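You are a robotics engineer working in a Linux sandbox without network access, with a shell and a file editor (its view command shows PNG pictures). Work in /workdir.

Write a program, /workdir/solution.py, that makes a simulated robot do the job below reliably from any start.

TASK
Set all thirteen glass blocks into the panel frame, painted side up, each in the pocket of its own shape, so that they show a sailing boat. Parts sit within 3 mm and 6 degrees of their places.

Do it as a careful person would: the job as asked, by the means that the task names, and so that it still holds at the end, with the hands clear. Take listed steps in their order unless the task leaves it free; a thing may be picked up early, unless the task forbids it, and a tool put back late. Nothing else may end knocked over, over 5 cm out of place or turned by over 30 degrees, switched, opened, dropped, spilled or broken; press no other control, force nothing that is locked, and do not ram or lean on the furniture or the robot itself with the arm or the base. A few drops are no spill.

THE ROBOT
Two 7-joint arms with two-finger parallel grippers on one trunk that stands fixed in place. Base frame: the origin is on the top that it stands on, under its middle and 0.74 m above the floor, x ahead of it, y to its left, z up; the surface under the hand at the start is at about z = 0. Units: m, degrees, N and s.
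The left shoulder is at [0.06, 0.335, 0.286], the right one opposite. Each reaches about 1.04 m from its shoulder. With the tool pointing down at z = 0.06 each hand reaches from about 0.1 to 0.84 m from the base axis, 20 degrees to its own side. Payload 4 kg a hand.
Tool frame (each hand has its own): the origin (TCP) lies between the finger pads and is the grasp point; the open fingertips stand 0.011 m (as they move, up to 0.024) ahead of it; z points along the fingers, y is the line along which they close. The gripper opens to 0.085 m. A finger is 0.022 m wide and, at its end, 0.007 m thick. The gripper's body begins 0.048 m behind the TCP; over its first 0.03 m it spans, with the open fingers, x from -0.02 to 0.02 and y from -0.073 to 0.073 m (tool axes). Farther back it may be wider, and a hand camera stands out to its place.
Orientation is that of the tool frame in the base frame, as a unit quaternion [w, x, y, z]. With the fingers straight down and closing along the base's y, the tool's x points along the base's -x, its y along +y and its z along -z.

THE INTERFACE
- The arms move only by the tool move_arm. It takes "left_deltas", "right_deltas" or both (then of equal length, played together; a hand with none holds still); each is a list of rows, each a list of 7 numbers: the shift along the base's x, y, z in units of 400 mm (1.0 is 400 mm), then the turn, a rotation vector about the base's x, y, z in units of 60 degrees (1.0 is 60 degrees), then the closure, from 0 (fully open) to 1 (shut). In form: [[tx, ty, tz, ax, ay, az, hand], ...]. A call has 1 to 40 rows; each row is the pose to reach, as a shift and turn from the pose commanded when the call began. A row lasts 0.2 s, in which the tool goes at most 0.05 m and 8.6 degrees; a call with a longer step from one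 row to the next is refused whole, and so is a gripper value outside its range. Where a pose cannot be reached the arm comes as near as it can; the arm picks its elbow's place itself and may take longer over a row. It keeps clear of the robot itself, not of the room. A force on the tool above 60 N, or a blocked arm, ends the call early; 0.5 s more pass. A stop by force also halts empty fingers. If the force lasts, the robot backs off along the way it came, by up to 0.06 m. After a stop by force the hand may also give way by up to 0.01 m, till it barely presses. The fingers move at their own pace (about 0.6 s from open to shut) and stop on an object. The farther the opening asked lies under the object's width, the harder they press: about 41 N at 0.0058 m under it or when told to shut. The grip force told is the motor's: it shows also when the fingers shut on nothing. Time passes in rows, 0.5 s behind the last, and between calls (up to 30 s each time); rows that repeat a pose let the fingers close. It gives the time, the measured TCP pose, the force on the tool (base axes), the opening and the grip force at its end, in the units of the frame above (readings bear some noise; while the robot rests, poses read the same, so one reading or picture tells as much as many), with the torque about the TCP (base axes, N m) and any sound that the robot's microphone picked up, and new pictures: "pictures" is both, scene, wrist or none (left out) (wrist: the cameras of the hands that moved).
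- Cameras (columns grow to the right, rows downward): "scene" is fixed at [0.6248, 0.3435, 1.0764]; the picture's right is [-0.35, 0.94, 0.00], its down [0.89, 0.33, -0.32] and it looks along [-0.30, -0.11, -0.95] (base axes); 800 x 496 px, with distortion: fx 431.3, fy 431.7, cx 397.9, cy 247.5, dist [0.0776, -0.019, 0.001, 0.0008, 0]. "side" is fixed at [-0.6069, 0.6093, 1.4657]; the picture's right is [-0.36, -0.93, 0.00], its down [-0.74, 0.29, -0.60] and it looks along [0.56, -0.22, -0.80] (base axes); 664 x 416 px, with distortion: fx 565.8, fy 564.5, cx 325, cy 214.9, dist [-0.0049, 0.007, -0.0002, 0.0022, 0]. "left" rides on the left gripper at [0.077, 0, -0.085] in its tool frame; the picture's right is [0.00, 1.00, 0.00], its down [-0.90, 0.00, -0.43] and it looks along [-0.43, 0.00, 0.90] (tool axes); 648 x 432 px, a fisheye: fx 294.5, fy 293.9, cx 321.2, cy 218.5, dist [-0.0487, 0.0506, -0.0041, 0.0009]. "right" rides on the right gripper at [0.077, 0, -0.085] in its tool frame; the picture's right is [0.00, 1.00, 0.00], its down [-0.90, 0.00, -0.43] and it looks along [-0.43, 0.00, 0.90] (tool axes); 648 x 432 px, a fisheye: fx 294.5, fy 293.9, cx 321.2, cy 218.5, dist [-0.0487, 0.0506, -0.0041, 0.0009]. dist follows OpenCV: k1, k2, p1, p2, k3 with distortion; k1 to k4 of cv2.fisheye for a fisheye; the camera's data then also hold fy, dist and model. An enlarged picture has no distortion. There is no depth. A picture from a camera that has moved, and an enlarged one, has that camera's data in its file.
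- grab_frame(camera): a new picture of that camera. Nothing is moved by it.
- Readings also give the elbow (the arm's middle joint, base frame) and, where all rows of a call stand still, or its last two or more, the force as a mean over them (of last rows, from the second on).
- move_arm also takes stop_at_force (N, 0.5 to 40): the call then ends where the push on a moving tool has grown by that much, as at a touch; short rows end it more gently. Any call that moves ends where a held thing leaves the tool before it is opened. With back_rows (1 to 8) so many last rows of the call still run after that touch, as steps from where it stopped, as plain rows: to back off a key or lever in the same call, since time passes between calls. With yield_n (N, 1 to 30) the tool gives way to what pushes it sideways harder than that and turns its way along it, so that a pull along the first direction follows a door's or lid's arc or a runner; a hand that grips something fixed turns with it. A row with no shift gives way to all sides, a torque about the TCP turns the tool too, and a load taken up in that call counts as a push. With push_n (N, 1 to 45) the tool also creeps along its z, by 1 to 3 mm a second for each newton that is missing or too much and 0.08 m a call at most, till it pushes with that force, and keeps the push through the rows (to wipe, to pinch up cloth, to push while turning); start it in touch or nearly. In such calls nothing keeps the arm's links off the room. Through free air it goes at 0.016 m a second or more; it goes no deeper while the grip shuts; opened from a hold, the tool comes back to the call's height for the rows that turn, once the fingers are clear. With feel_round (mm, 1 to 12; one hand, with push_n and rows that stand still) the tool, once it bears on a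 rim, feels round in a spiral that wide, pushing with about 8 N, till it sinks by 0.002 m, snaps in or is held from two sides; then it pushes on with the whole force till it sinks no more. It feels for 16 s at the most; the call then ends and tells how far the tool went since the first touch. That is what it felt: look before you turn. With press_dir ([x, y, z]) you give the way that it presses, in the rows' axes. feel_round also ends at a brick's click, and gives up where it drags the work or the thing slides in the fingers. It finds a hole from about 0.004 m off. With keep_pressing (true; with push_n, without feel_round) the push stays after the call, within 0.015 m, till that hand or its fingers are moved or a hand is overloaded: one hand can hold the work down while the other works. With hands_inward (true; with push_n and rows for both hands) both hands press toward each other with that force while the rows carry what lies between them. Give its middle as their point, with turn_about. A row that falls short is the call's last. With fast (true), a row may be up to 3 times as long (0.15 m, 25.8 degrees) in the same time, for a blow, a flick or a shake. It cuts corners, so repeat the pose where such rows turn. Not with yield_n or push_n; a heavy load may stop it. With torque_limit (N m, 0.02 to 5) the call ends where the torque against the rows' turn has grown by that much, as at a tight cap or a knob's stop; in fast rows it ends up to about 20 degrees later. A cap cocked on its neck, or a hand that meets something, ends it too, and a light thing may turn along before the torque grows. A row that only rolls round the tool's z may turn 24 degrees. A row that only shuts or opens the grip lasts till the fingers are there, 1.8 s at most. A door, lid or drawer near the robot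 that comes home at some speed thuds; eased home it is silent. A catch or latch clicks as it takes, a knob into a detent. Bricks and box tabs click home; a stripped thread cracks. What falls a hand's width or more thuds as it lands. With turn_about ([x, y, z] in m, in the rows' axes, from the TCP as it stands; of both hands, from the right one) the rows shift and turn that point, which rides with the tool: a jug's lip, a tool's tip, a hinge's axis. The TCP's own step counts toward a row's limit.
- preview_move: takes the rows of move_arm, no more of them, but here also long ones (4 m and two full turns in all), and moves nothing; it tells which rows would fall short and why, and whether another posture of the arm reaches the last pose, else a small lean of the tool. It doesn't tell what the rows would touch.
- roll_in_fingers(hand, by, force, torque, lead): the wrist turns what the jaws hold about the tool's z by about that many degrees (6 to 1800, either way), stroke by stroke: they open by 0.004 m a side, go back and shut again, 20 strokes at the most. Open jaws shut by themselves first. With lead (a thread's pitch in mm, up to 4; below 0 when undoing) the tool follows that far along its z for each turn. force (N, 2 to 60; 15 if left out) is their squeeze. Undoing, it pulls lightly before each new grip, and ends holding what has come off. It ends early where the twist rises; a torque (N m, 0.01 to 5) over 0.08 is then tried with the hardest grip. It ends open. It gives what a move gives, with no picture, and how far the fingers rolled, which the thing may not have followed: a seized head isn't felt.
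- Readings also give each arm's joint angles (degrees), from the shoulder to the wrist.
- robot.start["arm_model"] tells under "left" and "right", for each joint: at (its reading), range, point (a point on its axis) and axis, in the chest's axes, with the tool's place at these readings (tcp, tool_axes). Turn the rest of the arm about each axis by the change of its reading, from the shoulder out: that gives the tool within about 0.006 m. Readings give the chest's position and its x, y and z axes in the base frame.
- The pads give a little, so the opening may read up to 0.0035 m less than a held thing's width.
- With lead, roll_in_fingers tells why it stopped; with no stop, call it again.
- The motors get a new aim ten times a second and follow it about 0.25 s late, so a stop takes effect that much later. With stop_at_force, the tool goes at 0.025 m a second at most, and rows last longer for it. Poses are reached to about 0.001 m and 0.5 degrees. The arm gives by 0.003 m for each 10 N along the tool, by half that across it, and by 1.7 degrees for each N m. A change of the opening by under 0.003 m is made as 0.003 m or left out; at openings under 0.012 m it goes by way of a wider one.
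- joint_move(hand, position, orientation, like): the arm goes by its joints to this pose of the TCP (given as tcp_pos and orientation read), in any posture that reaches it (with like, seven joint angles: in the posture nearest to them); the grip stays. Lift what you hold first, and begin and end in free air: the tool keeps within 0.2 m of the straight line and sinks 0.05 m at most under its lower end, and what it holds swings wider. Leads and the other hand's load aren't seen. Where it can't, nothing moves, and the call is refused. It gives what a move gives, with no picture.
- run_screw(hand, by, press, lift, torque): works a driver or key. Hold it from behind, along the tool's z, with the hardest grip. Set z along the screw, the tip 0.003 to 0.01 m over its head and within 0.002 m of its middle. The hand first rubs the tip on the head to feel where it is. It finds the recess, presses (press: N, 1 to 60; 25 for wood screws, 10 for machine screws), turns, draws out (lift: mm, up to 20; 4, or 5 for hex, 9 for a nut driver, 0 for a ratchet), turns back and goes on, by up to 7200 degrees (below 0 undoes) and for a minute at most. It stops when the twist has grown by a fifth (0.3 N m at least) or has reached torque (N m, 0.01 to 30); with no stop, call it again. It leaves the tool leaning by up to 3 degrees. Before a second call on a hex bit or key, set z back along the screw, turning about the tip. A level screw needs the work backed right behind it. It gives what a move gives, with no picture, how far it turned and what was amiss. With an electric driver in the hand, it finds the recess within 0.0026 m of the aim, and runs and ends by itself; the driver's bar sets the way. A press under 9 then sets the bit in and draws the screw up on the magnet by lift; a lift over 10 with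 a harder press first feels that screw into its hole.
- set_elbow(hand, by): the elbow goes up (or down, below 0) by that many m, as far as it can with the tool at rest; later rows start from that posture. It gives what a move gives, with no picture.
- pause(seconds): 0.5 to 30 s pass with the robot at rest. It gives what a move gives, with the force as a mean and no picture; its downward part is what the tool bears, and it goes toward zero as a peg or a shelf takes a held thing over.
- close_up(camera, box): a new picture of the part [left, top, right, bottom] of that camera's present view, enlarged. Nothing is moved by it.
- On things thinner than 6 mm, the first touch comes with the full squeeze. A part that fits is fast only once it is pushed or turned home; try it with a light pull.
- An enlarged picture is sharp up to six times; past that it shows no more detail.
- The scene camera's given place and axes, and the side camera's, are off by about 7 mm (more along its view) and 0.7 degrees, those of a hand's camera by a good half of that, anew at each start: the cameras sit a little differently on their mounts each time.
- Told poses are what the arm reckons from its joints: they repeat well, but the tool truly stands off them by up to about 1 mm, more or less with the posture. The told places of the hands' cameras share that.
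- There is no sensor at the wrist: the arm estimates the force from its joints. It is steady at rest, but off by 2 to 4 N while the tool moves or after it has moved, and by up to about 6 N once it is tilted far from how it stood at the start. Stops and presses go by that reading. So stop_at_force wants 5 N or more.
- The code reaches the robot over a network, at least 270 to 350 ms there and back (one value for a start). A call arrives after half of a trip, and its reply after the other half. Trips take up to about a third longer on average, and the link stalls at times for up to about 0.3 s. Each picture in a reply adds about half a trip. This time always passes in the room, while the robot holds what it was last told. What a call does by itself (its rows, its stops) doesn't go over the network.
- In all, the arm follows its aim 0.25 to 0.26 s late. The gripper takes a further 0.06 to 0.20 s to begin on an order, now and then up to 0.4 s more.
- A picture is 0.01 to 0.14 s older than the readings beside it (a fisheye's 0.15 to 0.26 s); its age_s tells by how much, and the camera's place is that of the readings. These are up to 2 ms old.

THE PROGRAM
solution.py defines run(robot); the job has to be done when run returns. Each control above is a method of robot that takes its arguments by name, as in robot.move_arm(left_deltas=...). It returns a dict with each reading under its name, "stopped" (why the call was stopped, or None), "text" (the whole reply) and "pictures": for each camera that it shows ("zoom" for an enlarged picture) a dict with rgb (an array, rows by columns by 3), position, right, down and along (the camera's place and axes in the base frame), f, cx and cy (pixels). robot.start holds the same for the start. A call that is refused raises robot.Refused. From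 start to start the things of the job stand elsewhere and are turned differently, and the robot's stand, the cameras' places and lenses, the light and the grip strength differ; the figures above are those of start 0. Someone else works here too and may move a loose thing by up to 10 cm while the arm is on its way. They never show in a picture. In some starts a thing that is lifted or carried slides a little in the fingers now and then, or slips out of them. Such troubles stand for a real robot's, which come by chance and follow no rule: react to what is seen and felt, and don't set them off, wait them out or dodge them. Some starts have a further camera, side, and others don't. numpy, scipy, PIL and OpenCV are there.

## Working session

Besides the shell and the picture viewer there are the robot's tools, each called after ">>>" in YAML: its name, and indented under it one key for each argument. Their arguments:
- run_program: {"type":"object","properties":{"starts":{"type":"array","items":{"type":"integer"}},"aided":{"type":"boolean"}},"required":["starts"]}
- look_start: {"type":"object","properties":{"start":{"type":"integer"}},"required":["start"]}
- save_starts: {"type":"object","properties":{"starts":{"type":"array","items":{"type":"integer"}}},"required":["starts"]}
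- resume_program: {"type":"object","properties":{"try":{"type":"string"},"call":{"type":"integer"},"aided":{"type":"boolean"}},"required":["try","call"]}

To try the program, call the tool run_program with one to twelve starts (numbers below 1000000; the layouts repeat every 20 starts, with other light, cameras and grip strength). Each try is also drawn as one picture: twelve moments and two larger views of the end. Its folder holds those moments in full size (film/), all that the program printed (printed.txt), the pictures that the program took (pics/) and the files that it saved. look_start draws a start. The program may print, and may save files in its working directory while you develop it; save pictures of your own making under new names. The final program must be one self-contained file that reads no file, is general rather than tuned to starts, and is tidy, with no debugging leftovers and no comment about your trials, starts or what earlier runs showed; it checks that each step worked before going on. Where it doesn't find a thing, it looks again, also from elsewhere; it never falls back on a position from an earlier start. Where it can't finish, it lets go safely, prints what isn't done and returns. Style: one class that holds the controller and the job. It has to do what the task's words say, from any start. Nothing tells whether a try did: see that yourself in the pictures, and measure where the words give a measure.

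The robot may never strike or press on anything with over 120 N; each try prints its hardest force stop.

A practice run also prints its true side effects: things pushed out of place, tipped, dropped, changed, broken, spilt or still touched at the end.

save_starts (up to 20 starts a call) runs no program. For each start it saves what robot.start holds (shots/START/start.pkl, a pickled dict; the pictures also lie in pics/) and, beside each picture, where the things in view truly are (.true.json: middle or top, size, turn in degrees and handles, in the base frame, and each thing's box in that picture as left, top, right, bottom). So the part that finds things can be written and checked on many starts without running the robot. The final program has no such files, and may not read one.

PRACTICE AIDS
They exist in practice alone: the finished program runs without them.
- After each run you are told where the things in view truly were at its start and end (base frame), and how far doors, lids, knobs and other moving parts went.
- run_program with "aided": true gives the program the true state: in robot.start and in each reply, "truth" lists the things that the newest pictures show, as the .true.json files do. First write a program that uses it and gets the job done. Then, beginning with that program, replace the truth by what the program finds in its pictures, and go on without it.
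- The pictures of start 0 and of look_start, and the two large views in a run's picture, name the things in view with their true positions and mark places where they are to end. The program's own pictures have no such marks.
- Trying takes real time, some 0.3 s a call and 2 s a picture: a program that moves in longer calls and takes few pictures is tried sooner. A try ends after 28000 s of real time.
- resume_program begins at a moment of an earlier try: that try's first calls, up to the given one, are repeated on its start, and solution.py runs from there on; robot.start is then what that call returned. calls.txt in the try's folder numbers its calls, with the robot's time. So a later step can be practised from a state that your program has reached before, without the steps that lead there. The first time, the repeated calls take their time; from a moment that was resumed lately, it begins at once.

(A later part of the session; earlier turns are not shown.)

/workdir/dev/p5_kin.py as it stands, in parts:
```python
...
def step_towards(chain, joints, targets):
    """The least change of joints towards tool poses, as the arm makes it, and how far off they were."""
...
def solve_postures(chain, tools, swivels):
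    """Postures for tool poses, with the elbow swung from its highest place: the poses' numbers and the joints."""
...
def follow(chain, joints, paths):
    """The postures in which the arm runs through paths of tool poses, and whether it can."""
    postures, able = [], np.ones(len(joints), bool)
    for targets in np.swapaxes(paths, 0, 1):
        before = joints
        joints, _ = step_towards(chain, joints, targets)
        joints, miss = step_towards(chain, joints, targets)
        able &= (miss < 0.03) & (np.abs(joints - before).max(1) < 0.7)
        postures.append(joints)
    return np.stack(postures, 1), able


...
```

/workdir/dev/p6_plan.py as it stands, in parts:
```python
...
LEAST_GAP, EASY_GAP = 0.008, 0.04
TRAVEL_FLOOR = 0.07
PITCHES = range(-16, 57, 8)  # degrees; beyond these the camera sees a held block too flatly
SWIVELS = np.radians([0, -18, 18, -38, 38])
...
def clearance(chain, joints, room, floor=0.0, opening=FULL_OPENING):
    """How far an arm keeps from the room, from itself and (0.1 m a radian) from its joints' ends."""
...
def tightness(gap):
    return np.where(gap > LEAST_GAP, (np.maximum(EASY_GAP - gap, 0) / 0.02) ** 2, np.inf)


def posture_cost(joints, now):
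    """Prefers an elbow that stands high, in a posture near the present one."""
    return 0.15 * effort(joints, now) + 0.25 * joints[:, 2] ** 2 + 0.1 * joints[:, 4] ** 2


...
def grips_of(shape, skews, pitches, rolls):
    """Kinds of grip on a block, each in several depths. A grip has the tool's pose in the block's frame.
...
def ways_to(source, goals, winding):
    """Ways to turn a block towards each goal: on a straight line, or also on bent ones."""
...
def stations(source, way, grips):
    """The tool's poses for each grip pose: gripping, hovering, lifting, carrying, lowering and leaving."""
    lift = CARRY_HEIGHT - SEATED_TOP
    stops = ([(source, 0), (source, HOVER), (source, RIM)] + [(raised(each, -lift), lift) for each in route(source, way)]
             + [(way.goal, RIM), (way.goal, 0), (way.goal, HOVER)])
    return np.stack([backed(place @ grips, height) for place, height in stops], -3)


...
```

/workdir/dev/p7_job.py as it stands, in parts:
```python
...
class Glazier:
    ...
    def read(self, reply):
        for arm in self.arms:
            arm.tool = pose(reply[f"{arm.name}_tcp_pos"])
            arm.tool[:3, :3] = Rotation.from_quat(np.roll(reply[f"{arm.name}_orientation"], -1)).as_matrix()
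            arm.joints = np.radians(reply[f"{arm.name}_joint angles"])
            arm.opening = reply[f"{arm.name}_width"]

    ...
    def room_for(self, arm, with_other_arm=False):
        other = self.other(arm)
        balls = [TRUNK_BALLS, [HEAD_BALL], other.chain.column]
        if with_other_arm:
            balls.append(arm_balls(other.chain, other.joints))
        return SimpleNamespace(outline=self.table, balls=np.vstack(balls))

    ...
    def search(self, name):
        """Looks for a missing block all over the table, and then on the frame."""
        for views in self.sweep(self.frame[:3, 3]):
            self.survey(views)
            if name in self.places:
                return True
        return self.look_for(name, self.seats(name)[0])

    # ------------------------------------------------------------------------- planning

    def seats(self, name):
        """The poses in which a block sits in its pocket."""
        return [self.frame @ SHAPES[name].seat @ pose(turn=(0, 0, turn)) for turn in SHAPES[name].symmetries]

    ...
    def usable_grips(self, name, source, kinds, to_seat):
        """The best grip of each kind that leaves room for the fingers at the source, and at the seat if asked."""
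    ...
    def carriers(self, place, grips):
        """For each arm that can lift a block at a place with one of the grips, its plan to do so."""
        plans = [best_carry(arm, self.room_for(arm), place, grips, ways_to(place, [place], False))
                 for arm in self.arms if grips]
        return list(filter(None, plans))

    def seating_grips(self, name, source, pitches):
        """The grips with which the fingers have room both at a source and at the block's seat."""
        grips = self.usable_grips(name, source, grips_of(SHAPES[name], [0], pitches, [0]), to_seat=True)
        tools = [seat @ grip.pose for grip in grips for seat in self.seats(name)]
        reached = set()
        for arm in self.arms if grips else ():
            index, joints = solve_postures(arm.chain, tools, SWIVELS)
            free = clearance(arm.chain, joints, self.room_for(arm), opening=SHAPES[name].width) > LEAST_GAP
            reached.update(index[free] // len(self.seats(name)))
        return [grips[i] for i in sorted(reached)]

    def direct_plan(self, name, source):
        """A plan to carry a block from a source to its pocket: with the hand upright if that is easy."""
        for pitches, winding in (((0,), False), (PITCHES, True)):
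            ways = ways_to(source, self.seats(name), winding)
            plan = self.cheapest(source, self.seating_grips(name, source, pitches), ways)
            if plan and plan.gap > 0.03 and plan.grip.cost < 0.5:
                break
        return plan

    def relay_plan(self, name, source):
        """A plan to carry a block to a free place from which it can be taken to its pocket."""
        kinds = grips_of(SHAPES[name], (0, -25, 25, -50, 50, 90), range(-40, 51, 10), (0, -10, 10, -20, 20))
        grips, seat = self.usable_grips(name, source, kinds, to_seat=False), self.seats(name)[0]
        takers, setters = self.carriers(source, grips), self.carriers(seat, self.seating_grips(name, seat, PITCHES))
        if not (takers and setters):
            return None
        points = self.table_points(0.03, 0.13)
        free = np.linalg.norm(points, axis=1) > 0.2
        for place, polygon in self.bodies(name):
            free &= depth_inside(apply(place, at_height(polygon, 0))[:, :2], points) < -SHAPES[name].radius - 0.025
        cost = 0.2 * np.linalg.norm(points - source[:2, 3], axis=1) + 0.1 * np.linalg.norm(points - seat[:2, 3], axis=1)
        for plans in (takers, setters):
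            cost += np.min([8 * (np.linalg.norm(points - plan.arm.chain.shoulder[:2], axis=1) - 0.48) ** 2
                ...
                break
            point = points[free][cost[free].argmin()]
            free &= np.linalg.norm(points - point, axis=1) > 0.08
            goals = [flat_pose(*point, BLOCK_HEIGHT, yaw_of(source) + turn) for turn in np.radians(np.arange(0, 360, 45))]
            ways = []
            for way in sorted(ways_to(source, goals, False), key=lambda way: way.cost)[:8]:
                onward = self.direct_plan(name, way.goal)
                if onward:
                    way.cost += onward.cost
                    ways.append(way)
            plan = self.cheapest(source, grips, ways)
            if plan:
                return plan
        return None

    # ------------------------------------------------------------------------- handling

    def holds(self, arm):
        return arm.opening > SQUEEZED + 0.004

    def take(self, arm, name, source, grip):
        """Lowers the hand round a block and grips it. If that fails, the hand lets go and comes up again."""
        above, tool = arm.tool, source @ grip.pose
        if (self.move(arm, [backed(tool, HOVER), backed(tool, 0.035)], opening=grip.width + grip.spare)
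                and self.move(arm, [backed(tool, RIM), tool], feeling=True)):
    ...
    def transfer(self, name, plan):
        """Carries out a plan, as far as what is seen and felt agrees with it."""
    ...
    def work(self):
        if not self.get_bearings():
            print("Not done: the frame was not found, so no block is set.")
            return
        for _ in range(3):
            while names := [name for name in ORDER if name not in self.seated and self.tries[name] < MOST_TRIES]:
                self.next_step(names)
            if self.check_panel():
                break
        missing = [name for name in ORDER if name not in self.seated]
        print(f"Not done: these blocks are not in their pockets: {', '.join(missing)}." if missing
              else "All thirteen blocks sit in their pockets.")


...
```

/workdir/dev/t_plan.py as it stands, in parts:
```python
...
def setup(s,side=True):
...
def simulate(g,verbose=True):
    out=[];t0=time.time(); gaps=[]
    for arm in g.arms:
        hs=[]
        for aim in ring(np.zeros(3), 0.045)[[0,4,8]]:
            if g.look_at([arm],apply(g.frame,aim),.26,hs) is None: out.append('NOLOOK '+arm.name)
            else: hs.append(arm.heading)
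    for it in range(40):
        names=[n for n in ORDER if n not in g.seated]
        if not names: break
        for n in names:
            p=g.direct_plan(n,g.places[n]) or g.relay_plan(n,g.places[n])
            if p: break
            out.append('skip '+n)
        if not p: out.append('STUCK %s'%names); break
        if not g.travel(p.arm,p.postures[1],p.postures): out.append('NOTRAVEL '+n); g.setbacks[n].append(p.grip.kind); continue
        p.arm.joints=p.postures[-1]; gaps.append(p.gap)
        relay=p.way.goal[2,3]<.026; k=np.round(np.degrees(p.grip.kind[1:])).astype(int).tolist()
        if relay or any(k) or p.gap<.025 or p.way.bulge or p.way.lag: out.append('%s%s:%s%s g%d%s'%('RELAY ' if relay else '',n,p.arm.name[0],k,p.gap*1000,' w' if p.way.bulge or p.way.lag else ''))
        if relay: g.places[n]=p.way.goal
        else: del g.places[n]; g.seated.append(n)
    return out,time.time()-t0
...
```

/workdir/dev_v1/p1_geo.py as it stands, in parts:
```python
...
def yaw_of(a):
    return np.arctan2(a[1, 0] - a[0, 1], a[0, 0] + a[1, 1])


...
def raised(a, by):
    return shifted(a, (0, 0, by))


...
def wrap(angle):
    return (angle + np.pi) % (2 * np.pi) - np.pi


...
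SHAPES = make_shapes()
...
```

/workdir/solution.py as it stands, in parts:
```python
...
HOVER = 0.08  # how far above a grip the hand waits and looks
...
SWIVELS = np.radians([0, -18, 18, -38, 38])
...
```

```bash
cd /workdir/dev; cat > t_stuck3.py <<'E'
from t_plan import *
def why(g,arm,source,grips,way):
    opening = max(grip.width + grip.spare for grip in grips); room=g.room_for(arm)
    index, joints = solve_postures(arm.chain, [source @ grip.pose for grip in grips], SWIVELS)
    if not len(index): return print('  ',arm.name,'no ik')
    cost = np.array([grips[i].cost for i in index]) + posture_cost(joints, arm.joints)
    c=clearance(arm.chain, joints, room, opening=opening)
    at=cost+tightness(c); starts=[i for i in np.argsort(at) if np.isfinite(at[i])]
    print('  ',arm.name,len(index),'ik',len(starts),'free; best',c.max())
    if not starts: return
    held = np.array([grips[i].pose for i in index[starts]])
    post,able=follow(arm.chain,joints[starts],stations(source,way,held))
    gap=clearance(arm.chain,post,room,opening=opening)
    o=np.argsort(-gap.min(1)+~able)[:4]
    for k in list(range(min(2,len(starts))))+list(o): print('     rank',k,able[k],np.degrees(grips[index[starts[k]]].kind).round(),(gap[k]*1000).round()[[0,1,2,3,10,-4,-3,-2,-1]],np.degrees(joints[starts[k]]).round())
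for s,n in ((1,'aqua'),(14,'pale blue'),(19,'red'),(5,'navy')):
    g,T,_=setup(s); src=g.places[n]; seat=g.seats(n)[0]; print(s,n,src[:2,3],np.degrees(yaw_of(src)))
    kinds = grips_of(SHAPES[n], (0, -25, 25, -50, 50, 90), range(-40, 51, 10), (0, -10, 10, -20, 20))
    grips=g.usable_grips(n,src,kinds,False)
    if s==5: src=seat; grips=g.usable_grips(n,seat,grips_of(SHAPES[n],[0],PITCHES,[0]),True)
    for arm in g.arms: why(g,arm,src,grips,ways_to(src,[src],False)[0])
E
python3 t_stuck3.py
```

```text
1 aqua [0.182 0.47 ] 171.0
   left 1660 ik 451 free; best 0.03274649676680565
     rank 0 False [180.  30.   0.] [23. 27. 23. 29. 29. 29. 24. 23. 25.] [-56.  54. -50. 132.  56.  62. 148.]
     rank 1 False [180.  40.   0.] [28. 28. 37. 34. 34. 34. 37. 28. 27.] [-49.  59. -46. 124.  51.  70. 150.]
     rank 117 True [ 50. -30.   0.] [33. 51. 35. 41. 41. 41. 35. 33. 51.] [-45.  41.   0. 125.   3.  44.   2.]
     rank 34 True [ 25. -30.   0.] [31. 46. 31. 36. 36. 36. 31. 31. 46.] [-33.  41.   0. 127.  13.  42.   5.]
     rank 334 True [ 90. -30.   0.] [31. 46. 31. 36. 36. 36. 31. 31. 46.] [-64.  41.   0. 127. -13.  42.  -5.]
     rank 41 True [ 25. -30.   0.] [29. 44. 29. 35. 35. 35. 29. 29. 44.] [-14.  43.  27. 128. -10.  41.  32.]
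   right 425 ik 167 free; best 0.03274649676680565
     rank 0 True [155.  20.  10.] [26. 39. 33. 39. 39. 39. 33. 26. 39.] [ 75.  76.  -0.  27. -18.  62.  77.]
     rank 1 True [130.  30.   0.] [33. 56. 44. 57. 57. 57. 44. 33. 56.] [ 67.  73. -19.  40.  -7.  48.  55.]
     rank 1 True [130.  30.   0.] [33. 56. 44. 57. 57. 57. 44. 33. 56.] [ 67.  73. -19.  40.  -7.  48.  55.]
     rank 3 True [130.  30.   0.] [33. 56. 44. 57. 57. 57. 44. 33. 56.] [ 72.  72.  -0.  41. -29.  50.  64.]
     rank 25 True [-50. -30.   0.] [33. 56. 44. 57. 57. 57. 44. 33. 56.] [  67.   73.  -19.   40.   -7.   48. -125.]
     rank 26 True [-50. -30.   0.] [33. 56. 44. 57. 57. 57. 44. 33. 56.] [  72.   72.   -0.   41.  -29.   50. -116.]
14 pale blue [0.215 0.396] -173.0
   left 1146 ik 279 free; best 0.030981360119002543
     rank 0 False [180.  30.   0.] [30. 19. 30. 24. 24. 24. 30. 30. 20.] [-34.  44. -26. 128.  28.  46. 158.]
     rank 1 False [180.  30.   0.] [28. 33. 28. 33. 33. 33. 28. 27. 35.] [   4.   43.   27.  129.  -16.   43. -151.]
     rank 44 True [ 25. -30.   0.] [30. 45. 30. 35. 35. 35. 30. 30. 45.] [-28.  41.   0. 128.  -3.  41.  -1.]
     rank 6 True [  0. -30.   0.] [29. 45. 29. 35. 35. 35. 29. 29. 45.] [-15.  40.   0. 128.   6.  41.   3.]
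     rank 81 True [ 25. -40.   0.] [28. 63. 38. 51. 51. 51. 39. 28. 63.] [-28.  47.   0. 119.  -3.  53.  -1.]
     rank 4 True [180.  40.   0.] [28. 28. 32. 30. 30. 30. 33. 28. 28.] [   3.   49.   24.  120.  -12.   54. -156.]
   right 575 ik 242 free; best 0.03767045882344246
     rank 0 True [  0.   0. -10.] [28. 47. 39. 46. 46. 46. 39. 28. 47.] [ 76.  69.  -0.  40.  -4.  62. -68.]
     rank 1 True [  0.   0. -10.] [28. 47. 39. 46. 46. 46. 39. 28. 47.] [ 71.  70. -19.  40.  16.  62. -75.]
     rank 89 True [90. 10.  0.] [38. 43. 47. 46. 46. 46. 47. 38. 43.] [ 71.  70. -19.  40.  16.  62.  15.]
     rank 88 True [90. 10.  0.] [38. 43. 47. 46. 46. 46. 47. 38. 43.] [76. 69. -0. 40. -4. 62. 22.]
     rank 95 True [90. 10.  0.] [38. 43. 47. 46. 46. 46. 47. 38. 43.] [ 88.  71.  40.  41. -45.  68.  37.]
     rank 122 True [270. -10.   0.] [38. 43. 47. 46. 46. 46. 47. 38. 43.] [  88.   71.   40.   41.  -45.   68. -143.]
19 red [0.81  0.257] 69.0
   left 340 ik 315 free; best 0.036212536662817
     rank 0 True [180.   0.  10.] [30. 51. 41. 49. 49. 49. 41. 30. 51.] [  4.  70.  -0.  36.  -3.  64. -72.]
     rank 1 True [180.   0.  10.] [30. 52. 41. 50. 50. 50. 41. 30. 52.] [  9.  71.  19.  37. -23.  65. -65.]
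     rank 57 True [-25. -20.   0.] [36. 63. 47. 61. 61. 61. 47. 36. 63.] [  7.  70. -19.  42.  40.  62. 107.]
     rank 75 True [-25. -20.   0.] [36. 62. 47. 60. 60. 60. 47. 36. 62.] [  2.  74. -40.  42.  60.  69. 101.]
     rank 39 True [155.  20.   0.] [36. 62. 47. 60. 60. 60. 47. 36. 62.] [  2.  74. -40.  42.  60.  69. -79.]
     rank 24 True [155.  20.   0.] [36. 63. 47. 61. 61. 61. 47. 36. 63.] [  7.  70. -19.  42.  40.  62. -73.]
   right 30 ik 20 free; best 0.022243156254291536
     rank 0 False [155.  50.   0.] [22. 87. 34. 66. 66. 66. 33. 22. 87.] [ 36.  80.  -0.  35. -23.  16.  27.]
     rank 1 False [155.  50.   0.] [22. 83. 33. 66. 66. 66. 33. 22. 83.] [ 31.  81. -18.  35.  16.  16.   5.]
     rank 0 False [155.  50.   0.] [22. 87. 34. 66. 66. 66. 33. 22. 87.] [ 36.  80.  -0.  35. -23.  16.  27.]
     rank 1 False [155.  50.   0.] [22. 83. 33. 66. 66. 66. 33. 22. 83.] [ 31.  81. -18.  35.  16.  16.   5.]
     rank 2 False [155.  50.   0.] [22. 87. 33. 66. 66. 66. 33. 22. 87.] [ 40.  80.  18.  36. -54.  20.  43.]
     rank 4 False [155.  50.   0.] [22. 86. 32. 66. 66. 66. 33. 22. 86.] [ 45.  82.  38.  36. -79.  27.  50.]
5 navy [ 0.417 -0.213] -48.00000000000001
   left 80 ik 3 free; best 0.01211678920686245
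     rank 0 True [ 0. 40.  0.] [12. 24.  6. 12. 12. 12.  6. 12. 24.] [ 63.  57. -22.  88.   9.  77. 160.]
     rank 1 True [ 0. 40.  0.] [12. 35.  6. 12. 12. 12.  6. 12. 35.] [ 52.  64. -43.  87.  24.  82. 145.]
     rank 0 True [ 0. 40.  0.] [12. 24.  6. 12. 12. 12.  6. 12. 24.] [ 63.  57. -22.  88.   9.  77. 160.]
     rank 1 True [ 0. 40.  0.] [12. 35.  6. 12. 12. 12.  6. 12. 35.] [ 52.  64. -43.  87.  24.  82. 145.]
     rank 2 True [ 0. 40.  0.] [12. 24.  6. 12. 12. 12.  6. 12. 24.] [ 100.   62.   44.   89.  -33.   87. -157.]
   right 80 ik 0 free; best -0.005416617408394813
```

```bash
cd /workdir/dev; python3 - <<'E'
s=open('p7_job.py').read()
s=s.replace('''        takers, setters = self.carriers(source, grips), self.carriers(seat, self.seating_grips(name, seat, PITCHES))
''','''        takers = self.carriers(source, grips)
        setters = self.carriers(seat, self.seating_grips(name, raised(seat, HOVER), PITCHES))
''')
open('p7_job.py','w').write(s)
s=open('t_stuck3.py').read()
s=s.replace("g.usable_grips(n,seat,","g.usable_grips(n,raised(seat,.08),").replace("    o=np.argsort(-gap","    print('      dq',np.abs(np.diff(post[0],axis=0)).max(1).round(2)[[0,1,2,-3,-2,-1]])\n    o=np.argsort(-gap")
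open('t_stuck3.py','w').write(s)
E
python3 t_stuck3.py | grep -v "rank [1-9]"; python3 t_plan.py 1 14 19 5
```

```text
1 aqua [0.182 0.47 ] 171.0
   left 1660 ik 451 free; best 0.03274649676680565
      dq [0.25 0.21 0.11 0.11 0.03 0.25]
     rank 0 False [180.  30.   0.] [23. 27. 23. 29. 29. 29. 24. 23. 25.] [-56.  54. -50. 132.  56.  62. 148.]
   right 425 ik 167 free; best 0.03274649676680565
      dq [0.17 0.16 0.07 0.07 0.02 0.17]
     rank 0 True [155.  20.  10.] [26. 39. 33. 39. 39. 39. 33. 26. 39.] [ 75.  76.  -0.  27. -18.  62.  77.]
14 pale blue [0.215 0.396] -173.0
   left 1146 ik 279 free; best 0.030981360119002543
      dq [0.31 0.27 0.13 0.13 0.03 0.31]
     rank 0 False [180.  30.   0.] [30. 19. 30. 24. 24. 24. 30. 30. 20.] [-34.  44. -26. 128.  28.  46. 158.]
   right 575 ik 242 free; best 0.03767045882344246
      dq [0.12 0.11 0.05 0.05 0.02 0.12]
     rank 0 True [  0.   0. -10.] [28. 47. 39. 46. 46. 46. 39. 28. 47.] [ 76.  69.  -0.  40.  -4.  62. -68.]
19 red [0.81  0.257] 69.0
   left 340 ik 315 free; best 0.036212536662817
      dq [0.12 0.11 0.05 0.05 0.02 0.12]
     rank 0 True [180.   0.  10.] [30. 51. 41. 49. 49. 49. 41. 30. 51.] [  4.  70.  -0.  36.  -3.  64. -72.]
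   right 30 ik 20 free; best 0.022243156254291536
      dq [0.43 0.41 0.18 0.18 0.02 0.43]
     rank 0 False [155.  50.   0.] [22. 87. 34. 66. 66. 66. 33. 22. 87.] [ 36.  80.  -0.  35. -23.  16.  27.]
     rank 0 False [155.  50.   0.] [22. 87. 34. 66. 66. 66. 33. 22. 87.] [ 36.  80.  -0.  35. -23.  16.  27.]
5 navy [ 0.417 -0.213] -48.00000000000001
   left 100 ik 9 free; best 0.01881150758266449
      dq [0.29 0.28 0.1  0.1  0.02 0.29]
     rank 0 True [ 0. 48.  0.] [18. 22. 15. 18. 18. 18. 15. 18. 22.] [ 65.  64. -20.  79.   7.  87. 162.]
     rank 0 True [ 0. 48.  0.] [18. 22. 15. 18. 18. 18. 15. 18. 22.] [ 65.  64. -20.  79.   7.  87. 162.]
   right 100 ik 0 free; best -0.0022045437693595862
1 3s jm 61 teal:r[24, 0] g35 w | orange:r[24, 0] g21 | RELAY aqua:l[40, 0] g26
14 5s jm 40 right sky:l[0, 0] g21 | RELAY pale blue:l[30, 0] g26 | pale blue:l[-8, 0] g28 | yellow:l[16, 0] g25
19 3s jm 45 teal:r[8, 0] g39 | RELAY red:l[0, -10] g30
5 4s jm 60 RELAY navy:r[0, 0] g39 | navy:l[40, 0] g8 | teal:l[-8, 0] g30 | blue:l[8, 0] g37 | white:l[8, 0] g37 | orange:r[8, 0] g23 | aqua:l[8, 0] g11 | green:l[-8, 0] g31
```

```bash
cd /workdir/dev; python3 - <<'E'
s=open('p5_kin.py').read()
s=s.replace('''        joints, _ = step_towards(chain, joints, targets)
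        joints, miss = step_towards(chain, joints, targets)
        able &= (miss < 0.03) & (np.abs(joints - before).max(1) < 0.7)''','''        for _ in range(3):
            joints, miss = step_towards(chain, joints, targets)
        able &= (miss < 0.005) & (np.abs(joints - before).max(1) < 0.7)''')
open('p5_kin.py','w').write(s)
s=open('p6_plan.py').read()
s=s.replace("    return np.where(gap > LEAST_GAP, (np.maximum(EASY_GAP - gap, 0) / 0.02) ** 2, np.inf)","    return np.where(gap > LEAST_GAP, np.maximum(EASY_GAP - gap, 0) ** 2 / (0.02 * np.maximum(gap, LEAST_GAP)), np.inf)")
s=s.replace("TRAVEL_FLOOR = 0.07\n","RELAY_COST = 2.0  # of setting a block down on the way, on the scale of the other costs\nTRAVEL_FLOOR = 0.07\n")
open('p6_plan.py','w').write(s)
s=open('p7_job.py').read()
a=s.index('        tools = [seat @ grip.pose for grip in grips for seat'); b=s.index('    def direct_plan')
s=s[:a]+'''        seats, gaps = self.seats(name), np.zeros(len(grips))
        for arm in self.arms if grips else ():
            index, joints = solve_postures(arm.chain, [seat @ grip.pose for grip in grips for seat in seats], SWIVELS)
            np.maximum.at(gaps, index // len(seats),
                          clearance(arm.chain, joints, self.room_for(arm), opening=SHAPES[name].width))
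        for grip, gap in zip(grips, gaps):
            grip.cost += 0.5 * tightness(gap)
        return [grip for grip in grips if np.isfinite(grip.cost)]

'''+s[b:]
s=s.replace("                    way.cost += onward.cost\n","                    way.cost += onward.cost + RELAY_COST\n")
s=s.replace('''    # ------------------------------------------------------------------------- handling
''','''    def plan_for(self, name):
        plans = [self.direct_plan(name, self.places[name])]
        if plans[0] is None or plans[0].cost > RELAY_COST + 1.5:
            plans.append(self.relay_plan(name, self.places[name]))
        return min(filter(None, plans), key=lambda plan: plan.cost, default=None)

    # ------------------------------------------------------------------------- handling
''')
s=s.replace('''            if name in self.places:
                plan = self.direct_plan(name, self.places[name]) or self.relay_plan(name, self.places[name])
                if plan:
                    self.tries[name] += 1
                    self.transfer(name, plan)
                    return
''','''            if name in self.places and (plan := self.plan_for(name)):
                self.tries[name] += 1
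                self.transfer(name, plan)
                return
''')
open('p7_job.py','w').write(s)
s=open('t_plan.py').read()
s=s.replace("p=g.direct_plan(n,g.places[n]) or g.relay_plan(n,g.places[n])","p=g.plan_for(n)").replace("k=np.round(np.degrees(p.grip.kind[1:])).astype(int).tolist()","k=np.round(np.degrees([wrap(2*p.grip.kind[0])/2,*p.grip.kind[1:]])).astype(int).tolist()")
open('t_plan.py','w').write(s)
E
(python3 t_plan.py 2 3 0 1 4 6 7 8 9 10 > /tmp/p1.txt &  python3 t_plan.py 11 5 12 13 14 15 16 17 18 19 > /tmp/p2.txt; wait); cat /tmp/p1.txt /tmp/p2.txt; python3 build.py
```

```text
2 3s jm 58 RELAY teal:r[-90, -20, 0] g17 | white:l[0, 16, 0] g31
3 4s jm 45 RELAY teal:r[-50, 30, 0] g30 | left sky:r[0, 8, 0] g31
0 2s jm 41 teal:l[0, 0, 0] g18
1 3s jm 59 teal:l[0, 0, 0] g25 w | orange:r[0, 24, 0] g21 | RELAY aqua:l[0, 30, 0] g23
4 2s jm 47 green:l[0, 24, 0] g28
6 6s jm 55 teal:l[0, 0, 0] g19 | RELAY blue:l[50, 30, 0] g22 | left sky:r[0, -8, 0] g12
7 4s jm 50 teal:l[0, 8, 0] g33 | blue:l[0, -8, 0] g29 | yellow:r[0, 24, 0] g33 | aqua:r[0, 8, 0] g12 w
8 2s jm 50 teal:r[0, 16, 0] g35 | right sky:l[0, 8, 0] g37 | pale blue:l[0, 8, 0] g42 | green:l[0, -16, 0] g26 w
9 3s jm 51 navy:r[0, 16, 0] g37 | teal:l[0, 16, 0] g33 | blue:r[0, 16, 0] g19 | pale blue:r[0, 8, 0] g42 | red:l[0, 0, 0] g18
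10 2s jm 50 teal:l[0, -8, 0] g29 | left sky:l[0, 32, 0] g28 | right sky:r[0, -16, 0] g32 | pale blue:r[0, 16, 0] g43
11 6s jm 51 RELAY left sky:r[25, 40, 0] g24 | orange:r[0, 8, 0] g23 | RELAY right sky:l[-50, -20, -10] g18 | right sky:l[0, 16, 0] g21 | red:l[0, -16, 0] g28 | green:l[0, -8, 0] g20
5 10s jm 67 RELAY navy:r[0, 0, 0] g39 | navy:l[0, 48, 0] g14 | teal:l[0, -8, 0] g30 | blue:l[0, 8, 0] g37 | white:l[0, 8, 0] g37 | orange:r[0, 8, 0] g23 | aqua:r[0, 16, 0] g16 | green:l[0, -8, 0] g31
12 2s jm 47 teal:l[0, -16, 0] g34 | blue:r[0, 24, 0] g24 w | pale blue:r[0, 8, 0] g42 | red:l[0, 8, 0] g33
13 2s jm 41 navy:l[0, -16, 0] g18 | blue:r[0, 16, 0] g35 | yellow:l[0, 0, 0] g24 | aqua:l[0, -8, 0] g33
14 6s jm 47 right sky:l[0, 0, 0] g21 | RELAY pale blue:l[0, 30, 0] g27 | pale blue:l[0, 8, 0] g27 | yellow:l[0, 16, 0] g25
15 2s jm 42 navy:r[0, 0, 0] g20 | teal:l[0, 8, 0] g30 | left sky:l[0, 8, 0] g33 | orange:l[0, 24, 0] g33 | aqua:l[0, 16, 0] g29 | red:l[0, -8, 0] g18
16 2s jm 54 blue:l[0, 24, 0] g35 | orange:r[0, 24, 0] g25 w | right sky:r[0, -8, 0] g29
17 2s jm 60 blue:l[0, 8, 0] g39 | aqua:l[0, -8, 0] g24 | green:l[0, 24, 0] g22
18 7s jm 60 RELAY left sky:l[0, 40, 0] g27 | left sky:l[0, 0, 0] g37 w | orange:l[0, 8, 0] g23 w | right sky:l[0, 48, 0] g16 | cream:r[0, 8, 0] g40 | yellow:l[0, 24, 0] g29 | green:l[0, 8, 0] g25
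19 3s jm 47 teal:r[0, 8, 0] g39 | RELAY red:l[0, 0, -10] g30
1602 lines
```

>>> run_program:
  starts: [5,2,3,11]
  aided: true

```text
start 5: the program ran to its end; ended at 668 s after 310 calls; force stops 0; side effects: none; picture: runs/011_start5/film.png
truly, at the start (base frame, m): panel frame middle [0.206, -0.027, 0.008], turned -67.0 degrees; blue glass block middle [0.419, -0.215, 0.011], turned -48.0 degrees; teal glass block middle [0.323, 0.169, 0.011], turned -92.0 degrees; blue glass block middle [0.492, -0.279, 0.011], turned 89.0 degrees; teal glass block middle [0.468, 0.154, 0.011], turned -170.0 degrees; red glass block middle [0.476, -0.091, 0.011], turned 66.0 degrees; green glass block middle [0.167, -0.236, 0.011], turned -152.0 degrees; blue glass block middle [0.263, 0.319, 0.011], turned 89.0 degrees; white glass block middle [0.33, -0.35, 0.011], turned 125.0 degrees; orange glass block middle [0.068, 0.179, 0.011], turned -116.0 degrees; blue glass block middle [0.433, 0.064, 0.011], turned 156.0 degrees; blue glass block middle [0.585, -0.209, 0.011], turned 100.0 degrees; cream glass block middle [0.409, 0.231, 0.011], turned 42.0 degrees; yellow glass block middle [0.538, 0.297, 0.011], turned 81.0 degrees
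truly, at the end (base frame, m): panel frame middle [0.206, -0.027, 0.008], turned -67.0 degrees; blue glass block middle [0.108, 0.005, 0.018], turned -67.0 degrees; teal glass block middle [0.133, -0.056, 0.018], turned -67.0 degrees; blue glass block middle [0.16, -0.12, 0.018], turned -67.0 degrees; teal glass block middle [0.146, 0.03, 0.018], turned -67.0 degrees; red glass block middle [0.174, -0.039, 0.018], turned -67.0 degrees; green glass block middle [0.202, -0.107, 0.018], turned -67.0 degrees; blue glass block middle [0.193, 0.049, 0.018], turned -67.0 degrees; white glass block middle [0.211, 0.006, 0.018], turned -67.0 degrees; orange glass block middle [0.235, -0.05, 0.018], turned -67.0 degrees; blue glass block middle [0.252, -0.089, 0.018], turned -67.0 degrees; blue glass block middle [0.247, 0.063, 0.018], turned -67.0 degrees; cream glass block middle [0.268, 0.015, 0.018], turned -67.0 degrees; yellow glass block middle [0.296, -0.051, 0.018], turned 113.0 degrees
All thirteen blocks sit in their pockets.
calls 310 views 75 robot time 664 real 467 cpu 26

start 2: the program ran to its end; ended at 549 s after 252 calls; force stops 0; side effects: none; picture: runs/011_start2/film.png
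truly, at the start (base frame, m): panel frame middle [0.32, -0.015, 0.008], turned -89.0 degrees; blue glass block middle [0.463, -0.191, 0.011], turned -67.0 degrees; teal glass block middle [0.025, 0.243, 0.011], turned -8.0 degrees; blue glass block middle [0.357, -0.251, 0.011], turned 2.0 degrees; teal glass block middle [0.393, 0.25, 0.011], turned 82.0 degrees; red glass block middle [0.572, 0.069, 0.011], turned 83.0 degrees; green glass block middle [0.536, -0.33, 0.011], turned -78.0 degrees; blue glass block middle [0.275, 0.305, 0.011], turned -18.0 degrees; white glass block middle [0.181, -0.266, 0.011], turned -112.0 degrees; orange glass block middle [0.216, 0.187, 0.011], turned -52.0 degrees; blue glass block middle [0.16, -0.144, 0.011], turned -117.0 degrees; blue glass block middle [0.485, -0.071, 0.011], turned -159.0 degrees; cream glass block middle [0.117, 0.085, 0.011], turned 93.0 degrees; yellow glass block middle [0.497, 0.261, 0.011], turned 142.0 degrees
truly, at the end (base frame, m): panel frame middle [0.32, -0.015, 0.008], turned -89.0 degrees; blue glass block middle [0.241, 0.052, 0.018], turned -89.0 degrees; teal glass block middle [0.243, -0.013, 0.018], turned -89.0 degrees; blue glass block middle [0.244, -0.084, 0.018], turned -89.0 degrees; teal glass block middle [0.284, 0.061, 0.018], turned -89.0 degrees; red glass block middle [0.287, -0.012, 0.018], turned -89.0 degrees; green glass block middle [0.288, -0.087, 0.018], turned -89.0 degrees; blue glass block middle [0.337, 0.061, 0.018], turned -89.0 degrees; white glass block middle [0.337, 0.015, 0.018], turned -89.0 degrees; orange glass block middle [0.339, -0.046, 0.018], turned -89.0 degrees; blue glass block middle [0.34, -0.09, 0.018], turned -89.0 degrees; blue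 glass block middle [0.393, 0.053, 0.018], turned -89.0 degrees; cream glass block middle [0.394, 0.003, 0.018], turned -88.0 degrees; yellow glass block middle [0.395, -0.071, 0.018], turned 91.0 degrees
The aqua block slipped out of the fingers.
All thirteen blocks sit in their pockets.
calls 252 views 59 robot time 548 real 369 cpu 9

start 3: the program ran to its end; ended at 550 s after 257 calls; force stops 0; side effects: none; picture: runs/011_start3/film.png
truly, at the start (base frame, m): panel frame middle [0.31, 0.07, 0.008], turned -90.0 degrees; blue glass block middle [0.375, -0.199, 0.011], turned -78.0 degrees; teal glass block middle [0.105, -0.004, 0.011], turned 79.0 degrees; blue glass block middle [0.483, -0.225, 0.011], turned 51.0 degrees; teal glass block middle [0.54, 0.027, 0.011], turned -54.0 degrees; red glass block middle [0.548, 0.192, 0.011], turned -25.0 degrees; green glass block middle [0.16, -0.11, 0.011], turned -131.0 degrees; blue glass block middle [0.123, 0.091, 0.011], turned 20.0 degrees; white glass block middle [0.498, -0.082, 0.011], turned -138.0 degrees; orange glass block middle [0.42, 0.249, 0.011], turned 128.0 degrees; blue glass block middle [0.469, 0.043, 0.011], turned -3.0 degrees; blue glass block middle [0.241, -0.233, 0.011], turned 95.0 degrees; cream glass block middle [0.572, 0.309, 0.011], turned -164.0 degrees; yellow glass block middle [0.2, 0.308, 0.011], turned 105.0 degrees
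truly, at the end (base frame, m): panel frame middle [0.31, 0.07, 0.008], turned -90.0 degrees; blue glass block middle [0.232, 0.139, 0.018], turned -90.0 degrees; teal glass block middle [0.232, 0.073, 0.018], turned -90.0 degrees; blue glass block middle [0.232, 0.003, 0.018], turned -90.0 degrees; teal glass block middle [0.276, 0.146, 0.018], turned -90.0 degrees; red glass block middle [0.276, 0.073, 0.018], turned -90.0 degrees; green glass block middle [0.277, -0.001, 0.018], turned -90.0 degrees; blue glass block middle [0.328, 0.146, 0.018], turned -90.0 degrees; white glass block middle [0.328, 0.1, 0.018], turned -90.0 degrees; orange glass block middle [0.328, 0.039, 0.018], turned -90.0 degrees; blue glass block middle [0.328, -0.006, 0.018], turned -90.0 degrees; blue glass block middle [0.383, 0.137, 0.018], turned -90.0 degrees; cream glass block middle [0.383, 0.086, 0.018], turned -90.0 degrees; yellow glass block middle [0.383, 0.013, 0.018], turned 90.0 degrees
The pale blue block slipped out of the fingers.
All thirteen blocks sit in their pockets.
calls 257 views 64 robot time 550 real 383 cpu 12

start 11: the program ran to its end; ended at 515 s after 244 calls; force stops 0; side effects: none; picture: runs/011_start11/film.png
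truly, at the start (base frame, m): panel frame middle [0.31, -0.03, 0.008], turned -90.0 degrees; blue glass block middle [0.523, -0.365, 0.011], turned 146.0 degrees; teal glass block middle [0.453, 0.231, 0.011], turned 134.0 degrees; blue glass block middle [0.343, -0.22, 0.011], turned -56.0 degrees; teal glass block middle [0.575, 0.102, 0.011], turned -121.0 degrees; red glass block middle [0.316, 0.412, 0.011], turned 141.0 degrees; green glass block middle [0.132, -0.068, 0.011], turned 41.0 degrees; blue glass block middle [0.047, 0.236, 0.011], turned -106.0 degrees; white glass block middle [0.421, -0.216, 0.011], turned 67.0 degrees; orange glass block middle [0.129, 0.061, 0.011], turned -18.0 degrees; blue glass block middle [0.027, -0.244, 0.011], turned 3.0 degrees; blue glass block middle [0.522, 0.003, 0.011], turned -45.0 degrees; cream glass block middle [0.244, 0.243, 0.011], turned -10.0 degrees; yellow glass block middle [0.297, 0.152, 0.011], turned 42.0 degrees
truly, at the end (base frame, m): panel frame middle [0.31, -0.03, 0.008], turned -90.0 degrees; blue glass block middle [0.232, 0.038, 0.018], turned -90.0 degrees; teal glass block middle [0.232, -0.027, 0.018], turned -90.0 degrees; blue glass block middle [0.232, -0.097, 0.018], turned -90.0 degrees; teal glass block middle [0.277, 0.046, 0.018], turned -90.0 degrees; red glass block middle [0.277, -0.028, 0.018], turned -90.0 degrees; green glass block middle [0.276, -0.101, 0.018], turned -90.0 degrees; blue glass block middle [0.328, 0.046, 0.018], turned -90.0 degrees; white glass block middle [0.328, 0.0, 0.018], turned -90.0 degrees; orange glass block middle [0.329, -0.061, 0.018], turned -90.0 degrees; blue glass block middle [0.328, -0.105, 0.018], turned -90.0 degrees; blue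 glass block middle [0.383, 0.036, 0.018], turned -90.0 degrees; cream glass block middle [0.384, -0.014, 0.018], turned -91.0 degrees; yellow glass block middle [0.384, -0.087, 0.018], turned 90.0 degrees
All thirteen blocks sit in their pockets.
calls 244 views 58 robot time 512 real 362 cpu 16
```

```bash
cd /workdir/dev; cat > anom.py <<'E'
import sys,glob,re,numpy as np
for pat in sys.argv[1:]:
  for f in sorted(glob.glob('/workdir/runs/%s*/trace.txt'%pat)):
    print('=====',f.split('/')[-2]); cur=''; offs=[]; F=[]; ctx=''; slides=[]; fin=False; sup=[]
    for l in open(f):
        l=l.rstrip(); t=l[11:].strip(); head=l[:10]
        m=re.match(r'transfer (.*) plan\((.*?) gcost',t)
        if m: cur=m.group(1)+' '+m.group(2).replace('kind=','').replace('.0','')
        if t.startswith('check_panel'): fin=True; cur='final'
        for k in ('take','lower','set_down','let_go','insert'):
            if t.startswith(k+' '): ctx=k
        m=re.search(r'SEATED \(array\(\[(.*?)\]\), array\(\[(.*?)\]',t)
        if m: offs.append([float(x) for x in (m.group(1)+','+m.group(2)).split(',')])
        m=re.search(r'F \[(.*?)\]',t)
        if m: F.append((round(np.linalg.norm([float(x) for x in m.group(1).split(',')]),1),head.split()[0],ctx))
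        m=re.search(r'fit_held .* -> <\S+ \S+ (\S+) y\S+ t(\S+)>',t)
        if m: slides.append('%.0f/%.0f'%(66-float(m.group(1)),float(m.group(2))))
        m=re.search(r'= fit_frame .* s=(\S+) n=(\d+)',t)
        if m and cur: sup.append((float(m.group(1)),int(m.group(2))))
        m=re.search(r' dq (\S+)',t)
        bad=('STOP' in t or 'REFUSED' in t or 'fall short' in t or 'Traceback' in t or re.search(r'= (fit_held|take|lower|insert|is_free|in_reach|travel|make_room|inspect|look_for|find_frame|search).*-> (None|False)',t)
             or t.startswith(('look_for','search ','find_frame','set_down')) and cur or 'fits_anyhow' in t or (m and float(m.group(1))>6))
        if bad: print(head,'[%s]'%cur,re.sub(r' q \[.*?\]','',t)[:190])
    o=np.abs(np.array(offs or [[0]*6])); print('  seated max',o.max(0).round(1).tolist(),'F',sorted(F)[-3:],'\n  held',' '.join(slides),'\n  frame min',sorted(sup)[:3],min(sup or [(0,0)],key=lambda x:x[1]))
E
python3 anom.py 011
```

```text
===== 011_start11
 41   95.6 [teal left [0, 0, 0]] = take -> False
129  292.1 [right sky left [-50, -20, -10]] set_down left right sky <56.0 -202.0 22.0 y-40.0 t0.0> <0.0 8.0 8.1 y-103.1 t157.6>
130  295.1 [right sky left [-50, -20, -10]] move_arm left 4 [0.0606, -0.1959, 0.0305] w 0.0452 F [1.6, 0.2, 2.4] g 44.4  STOP stopped in row 4 (left hand): the force on the tool changed by as much as was asked; the commanded pose now 
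210  458.4 [red left [0, -16, 0]] joint_move right  [0.3729, -0.3292, 0.4245] w 0.0375 F [-1.8, 0.8, -0.8] g 0.1 dq 8.3
  seated max [0.8, 0.8, 0.7, 0.1, 0.3, 0.6] F [(np.float64(4.6), '83', 'take'), (np.float64(4.7), '187', 'take'), (np.float64(4.9), '115', 'lower')] 
  held -0/1 0/0 1/1 0/0 1/1 1/0 -0/0 2/0 -0/1 2/1 2/1 0/1 -0/1 
  frame min [(0.54, 57), (0.59, 35), (0.65, 54)] (1.0, 28)
===== 011_start2
 38   99.7 [teal right [90, -20, 0]] set_down right teal <116.0 170.0 22.0 y-7.5 t0.0> <0.3 -8.0 10.1 y90.0 t160.0>
123  281.3 [right sky left [180, 0, 0]] joint_move left  [0.3177, -0.1442, 0.9974] w 0.05 F [-0.4, 0.4, 2.5] g 0.1 dq 6.6
153  344.8 [cream right [0, 0, 0]] joint_move right  [0.3837, 0.15, 0.9015] w 0.05 F [0.6, 2.2, 3.4] g 0.0 dq 10.1
196  438.3 [aqua right [180, 0, 0]] move_arm right 36 [0.3606, 0.1949, 0.08] w 0.0127 F [0.4, 0.9, 0.0] g 0.0  STOP stopped in row 15 (right hand): the held thing left the tool; the commanded pose is now the measured one stopp
197  440.2 [aqua right [180, 0, 0]] look_for aqua <362.0 196.0 22.0 y35.2 t0.0>
250  542.9 [final] look_for navy <241.9 55.4 28.8 y-88.9 t0.0>
  seated max [1.5, 0.8, 1.0, 0.1, 0.3, 0.5] F [(np.float64(6.4), '90', 'let_go'), (np.float64(6.5), '58', 'let_go'), (np.float64(6.7), '122', 'let_go')] 
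  held 2/0 1/0 1/0 4/2 0/1 1/0 -0/1 1/0 -0/0 0/0 1/1 0/0 0/1 
  frame min [(0.54, 33), (0.54, 49), (0.54, 55)] (1.0, 25)
===== 011_start3
 39  101.5 [teal right [-50, 30, 0]] set_down right teal <92.0 188.0 22.0 y35.0 t0.0> <7.9 -9.0 8.4 y-50.0 t150.0>
141  328.9 [pale blue left [0, 0, 0]] move_arm left 36 [0.244, -0.2277, 0.0793] w 0.0131 F [-3.1, -1.4, 1.1] g 0.1  STOP stopped in row 6 (left hand): the held thing left the tool; the commanded pose is now the measured one stop
142  330.9 [pale blue left [0, 0, 0]] look_for pale blue <243.7 -226.0 22.0 y100.0 t0.0>
176  404.2 [yellow right [0, 0, 0]] joint_move left  [0.3623, 0.4098, 0.4249] w 0.0437 F [-2.2, 0.3, 0.9] g 0.0 dq 9.9
217  487.1 [red left [180, 0, 0]] = lower -> False
223  490.1 [red left [180, 0, 0]] find_frame [ns, ns, ns]
251  533.0 [final] look_for navy <230.8 142.1 29.0 y-89.7 t0.0>
  seated max [0.6, 0.7, 0.4, 0.1, 0.3, 0.4] F [(np.float64(4.5), '4', ''), (np.float64(4.9), '211', 'take'), (np.float64(5.2), '207', 'let_go')] 
  held 0/0 1/1 0/0 0/0 3/1 1/1 2/2 1/1 -1/0 1/0 -0/1 0/0 0/0 -5/7 -0/0 
  frame min [(0.08, 9), (0.23, 16), (0.41, 36)] (0.08, 9)
===== 011_start5
  9   23.8 [] joint_move left  [0.3731, 0.3287, 0.4245] w 0.0853 F [-0.8, -1.3, 0.1] g 0.0 dq 8.5
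 25   75.4 [navy right [180, 0, 0]] set_down right navy <386.0 -10.0 22.0 y45.0 t0.0> <-1.6 -0.0 11.5 y0.0 t180.0>
 45  121.0 [navy left [0, 48, 0]] = fits_anyhow navy -> []
 45  121.0 [navy left [0, 48, 0]] = inspect -> False
 45  121.0 [navy left [0, 48, 0]] look_for navy <105.5 7.4 29.1 y-67.1 t0.0>
106  252.5 [white left [0, 8, 0]] joint_move right  [0.4001, 0.1198, 0.9143] w 0.05 F [-2.0, 3.7, -1.5] g 0.0 dq 7.6
152  357.0 [right sky left [0, 0, 0]] = fit_held right sky -> None
154  359.2 [right sky left [0, 0, 0]] = fit_held right sky -> None
156  361.8 [right sky left [0, 0, 0]] = fit_held right sky -> None
158  364.1 [right sky left [0, 0, 0]] = fit_held right sky -> None
160  366.5 [right sky left [0, 0, 0]] = fit_held right sky -> None
162  368.8 [right sky left [0, 0, 0]] = fit_held right sky -> None
164  371.2 [right sky left [0, 0, 0]] = fit_held right sky -> None
166  373.5 [right sky left [0, 0, 0]] = fit_held right sky -> None
167  375.9 [right sky left [0, 0, 0]] = insert -> False (3.0s)
169  385.2 [right sky left [0, 0, 0]] set_down left right sky <428.4 64.2 22.0 y156.2 t0.0> <1.9 0.0 9.7 y0.0 t180.0>
183  419.4 [right sky left [180, 0, 0]] = fit_held right sky -> None
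185  421.5 [right sky left [180, 0, 0]] = fit_held right sky -> None
219  490.0 [cream right [180, 0, 0]] = fit_held cream -> None
221  492.1 [cream right [180, 0, 0]] = fit_held cream -> None
223  494.4 [cream right [180, 0, 0]] = fit_held cream -> None
225  496.7 [cream right [180, 0, 0]] = fit_held cream -> None
227  499.1 [cream right [180, 0, 0]] = fit_held cream -> None
237  517.7 [yellow left [0, 0, 0]] joint_move right  [0.3625, -0.4096, 0.4243] w 0.044 F [0.0, 1.3, 1.0] g 0.0 dq 9.2
264  577.9 [aqua right [0, 16, 0]] = fit_held aqua -> None
  seated max [0.8, 0.6, 0.4, 0.1, 0.3, 0.5] F [(np.float64(5.8), '26', 'set_down'), (np.float64(6.4), '125', 'let_go'), (np.float64(7.0), '107', 'let_go')] 
  held 0/0 6/2 -0/0 1/1 0/0 0/0 -5/6 0/1 -4/7 2/1 -5/7 1/0 0/0 
  frame min [(0.58, 51), (0.64, 47), (0.64, 68)] (0.73, 22)
```

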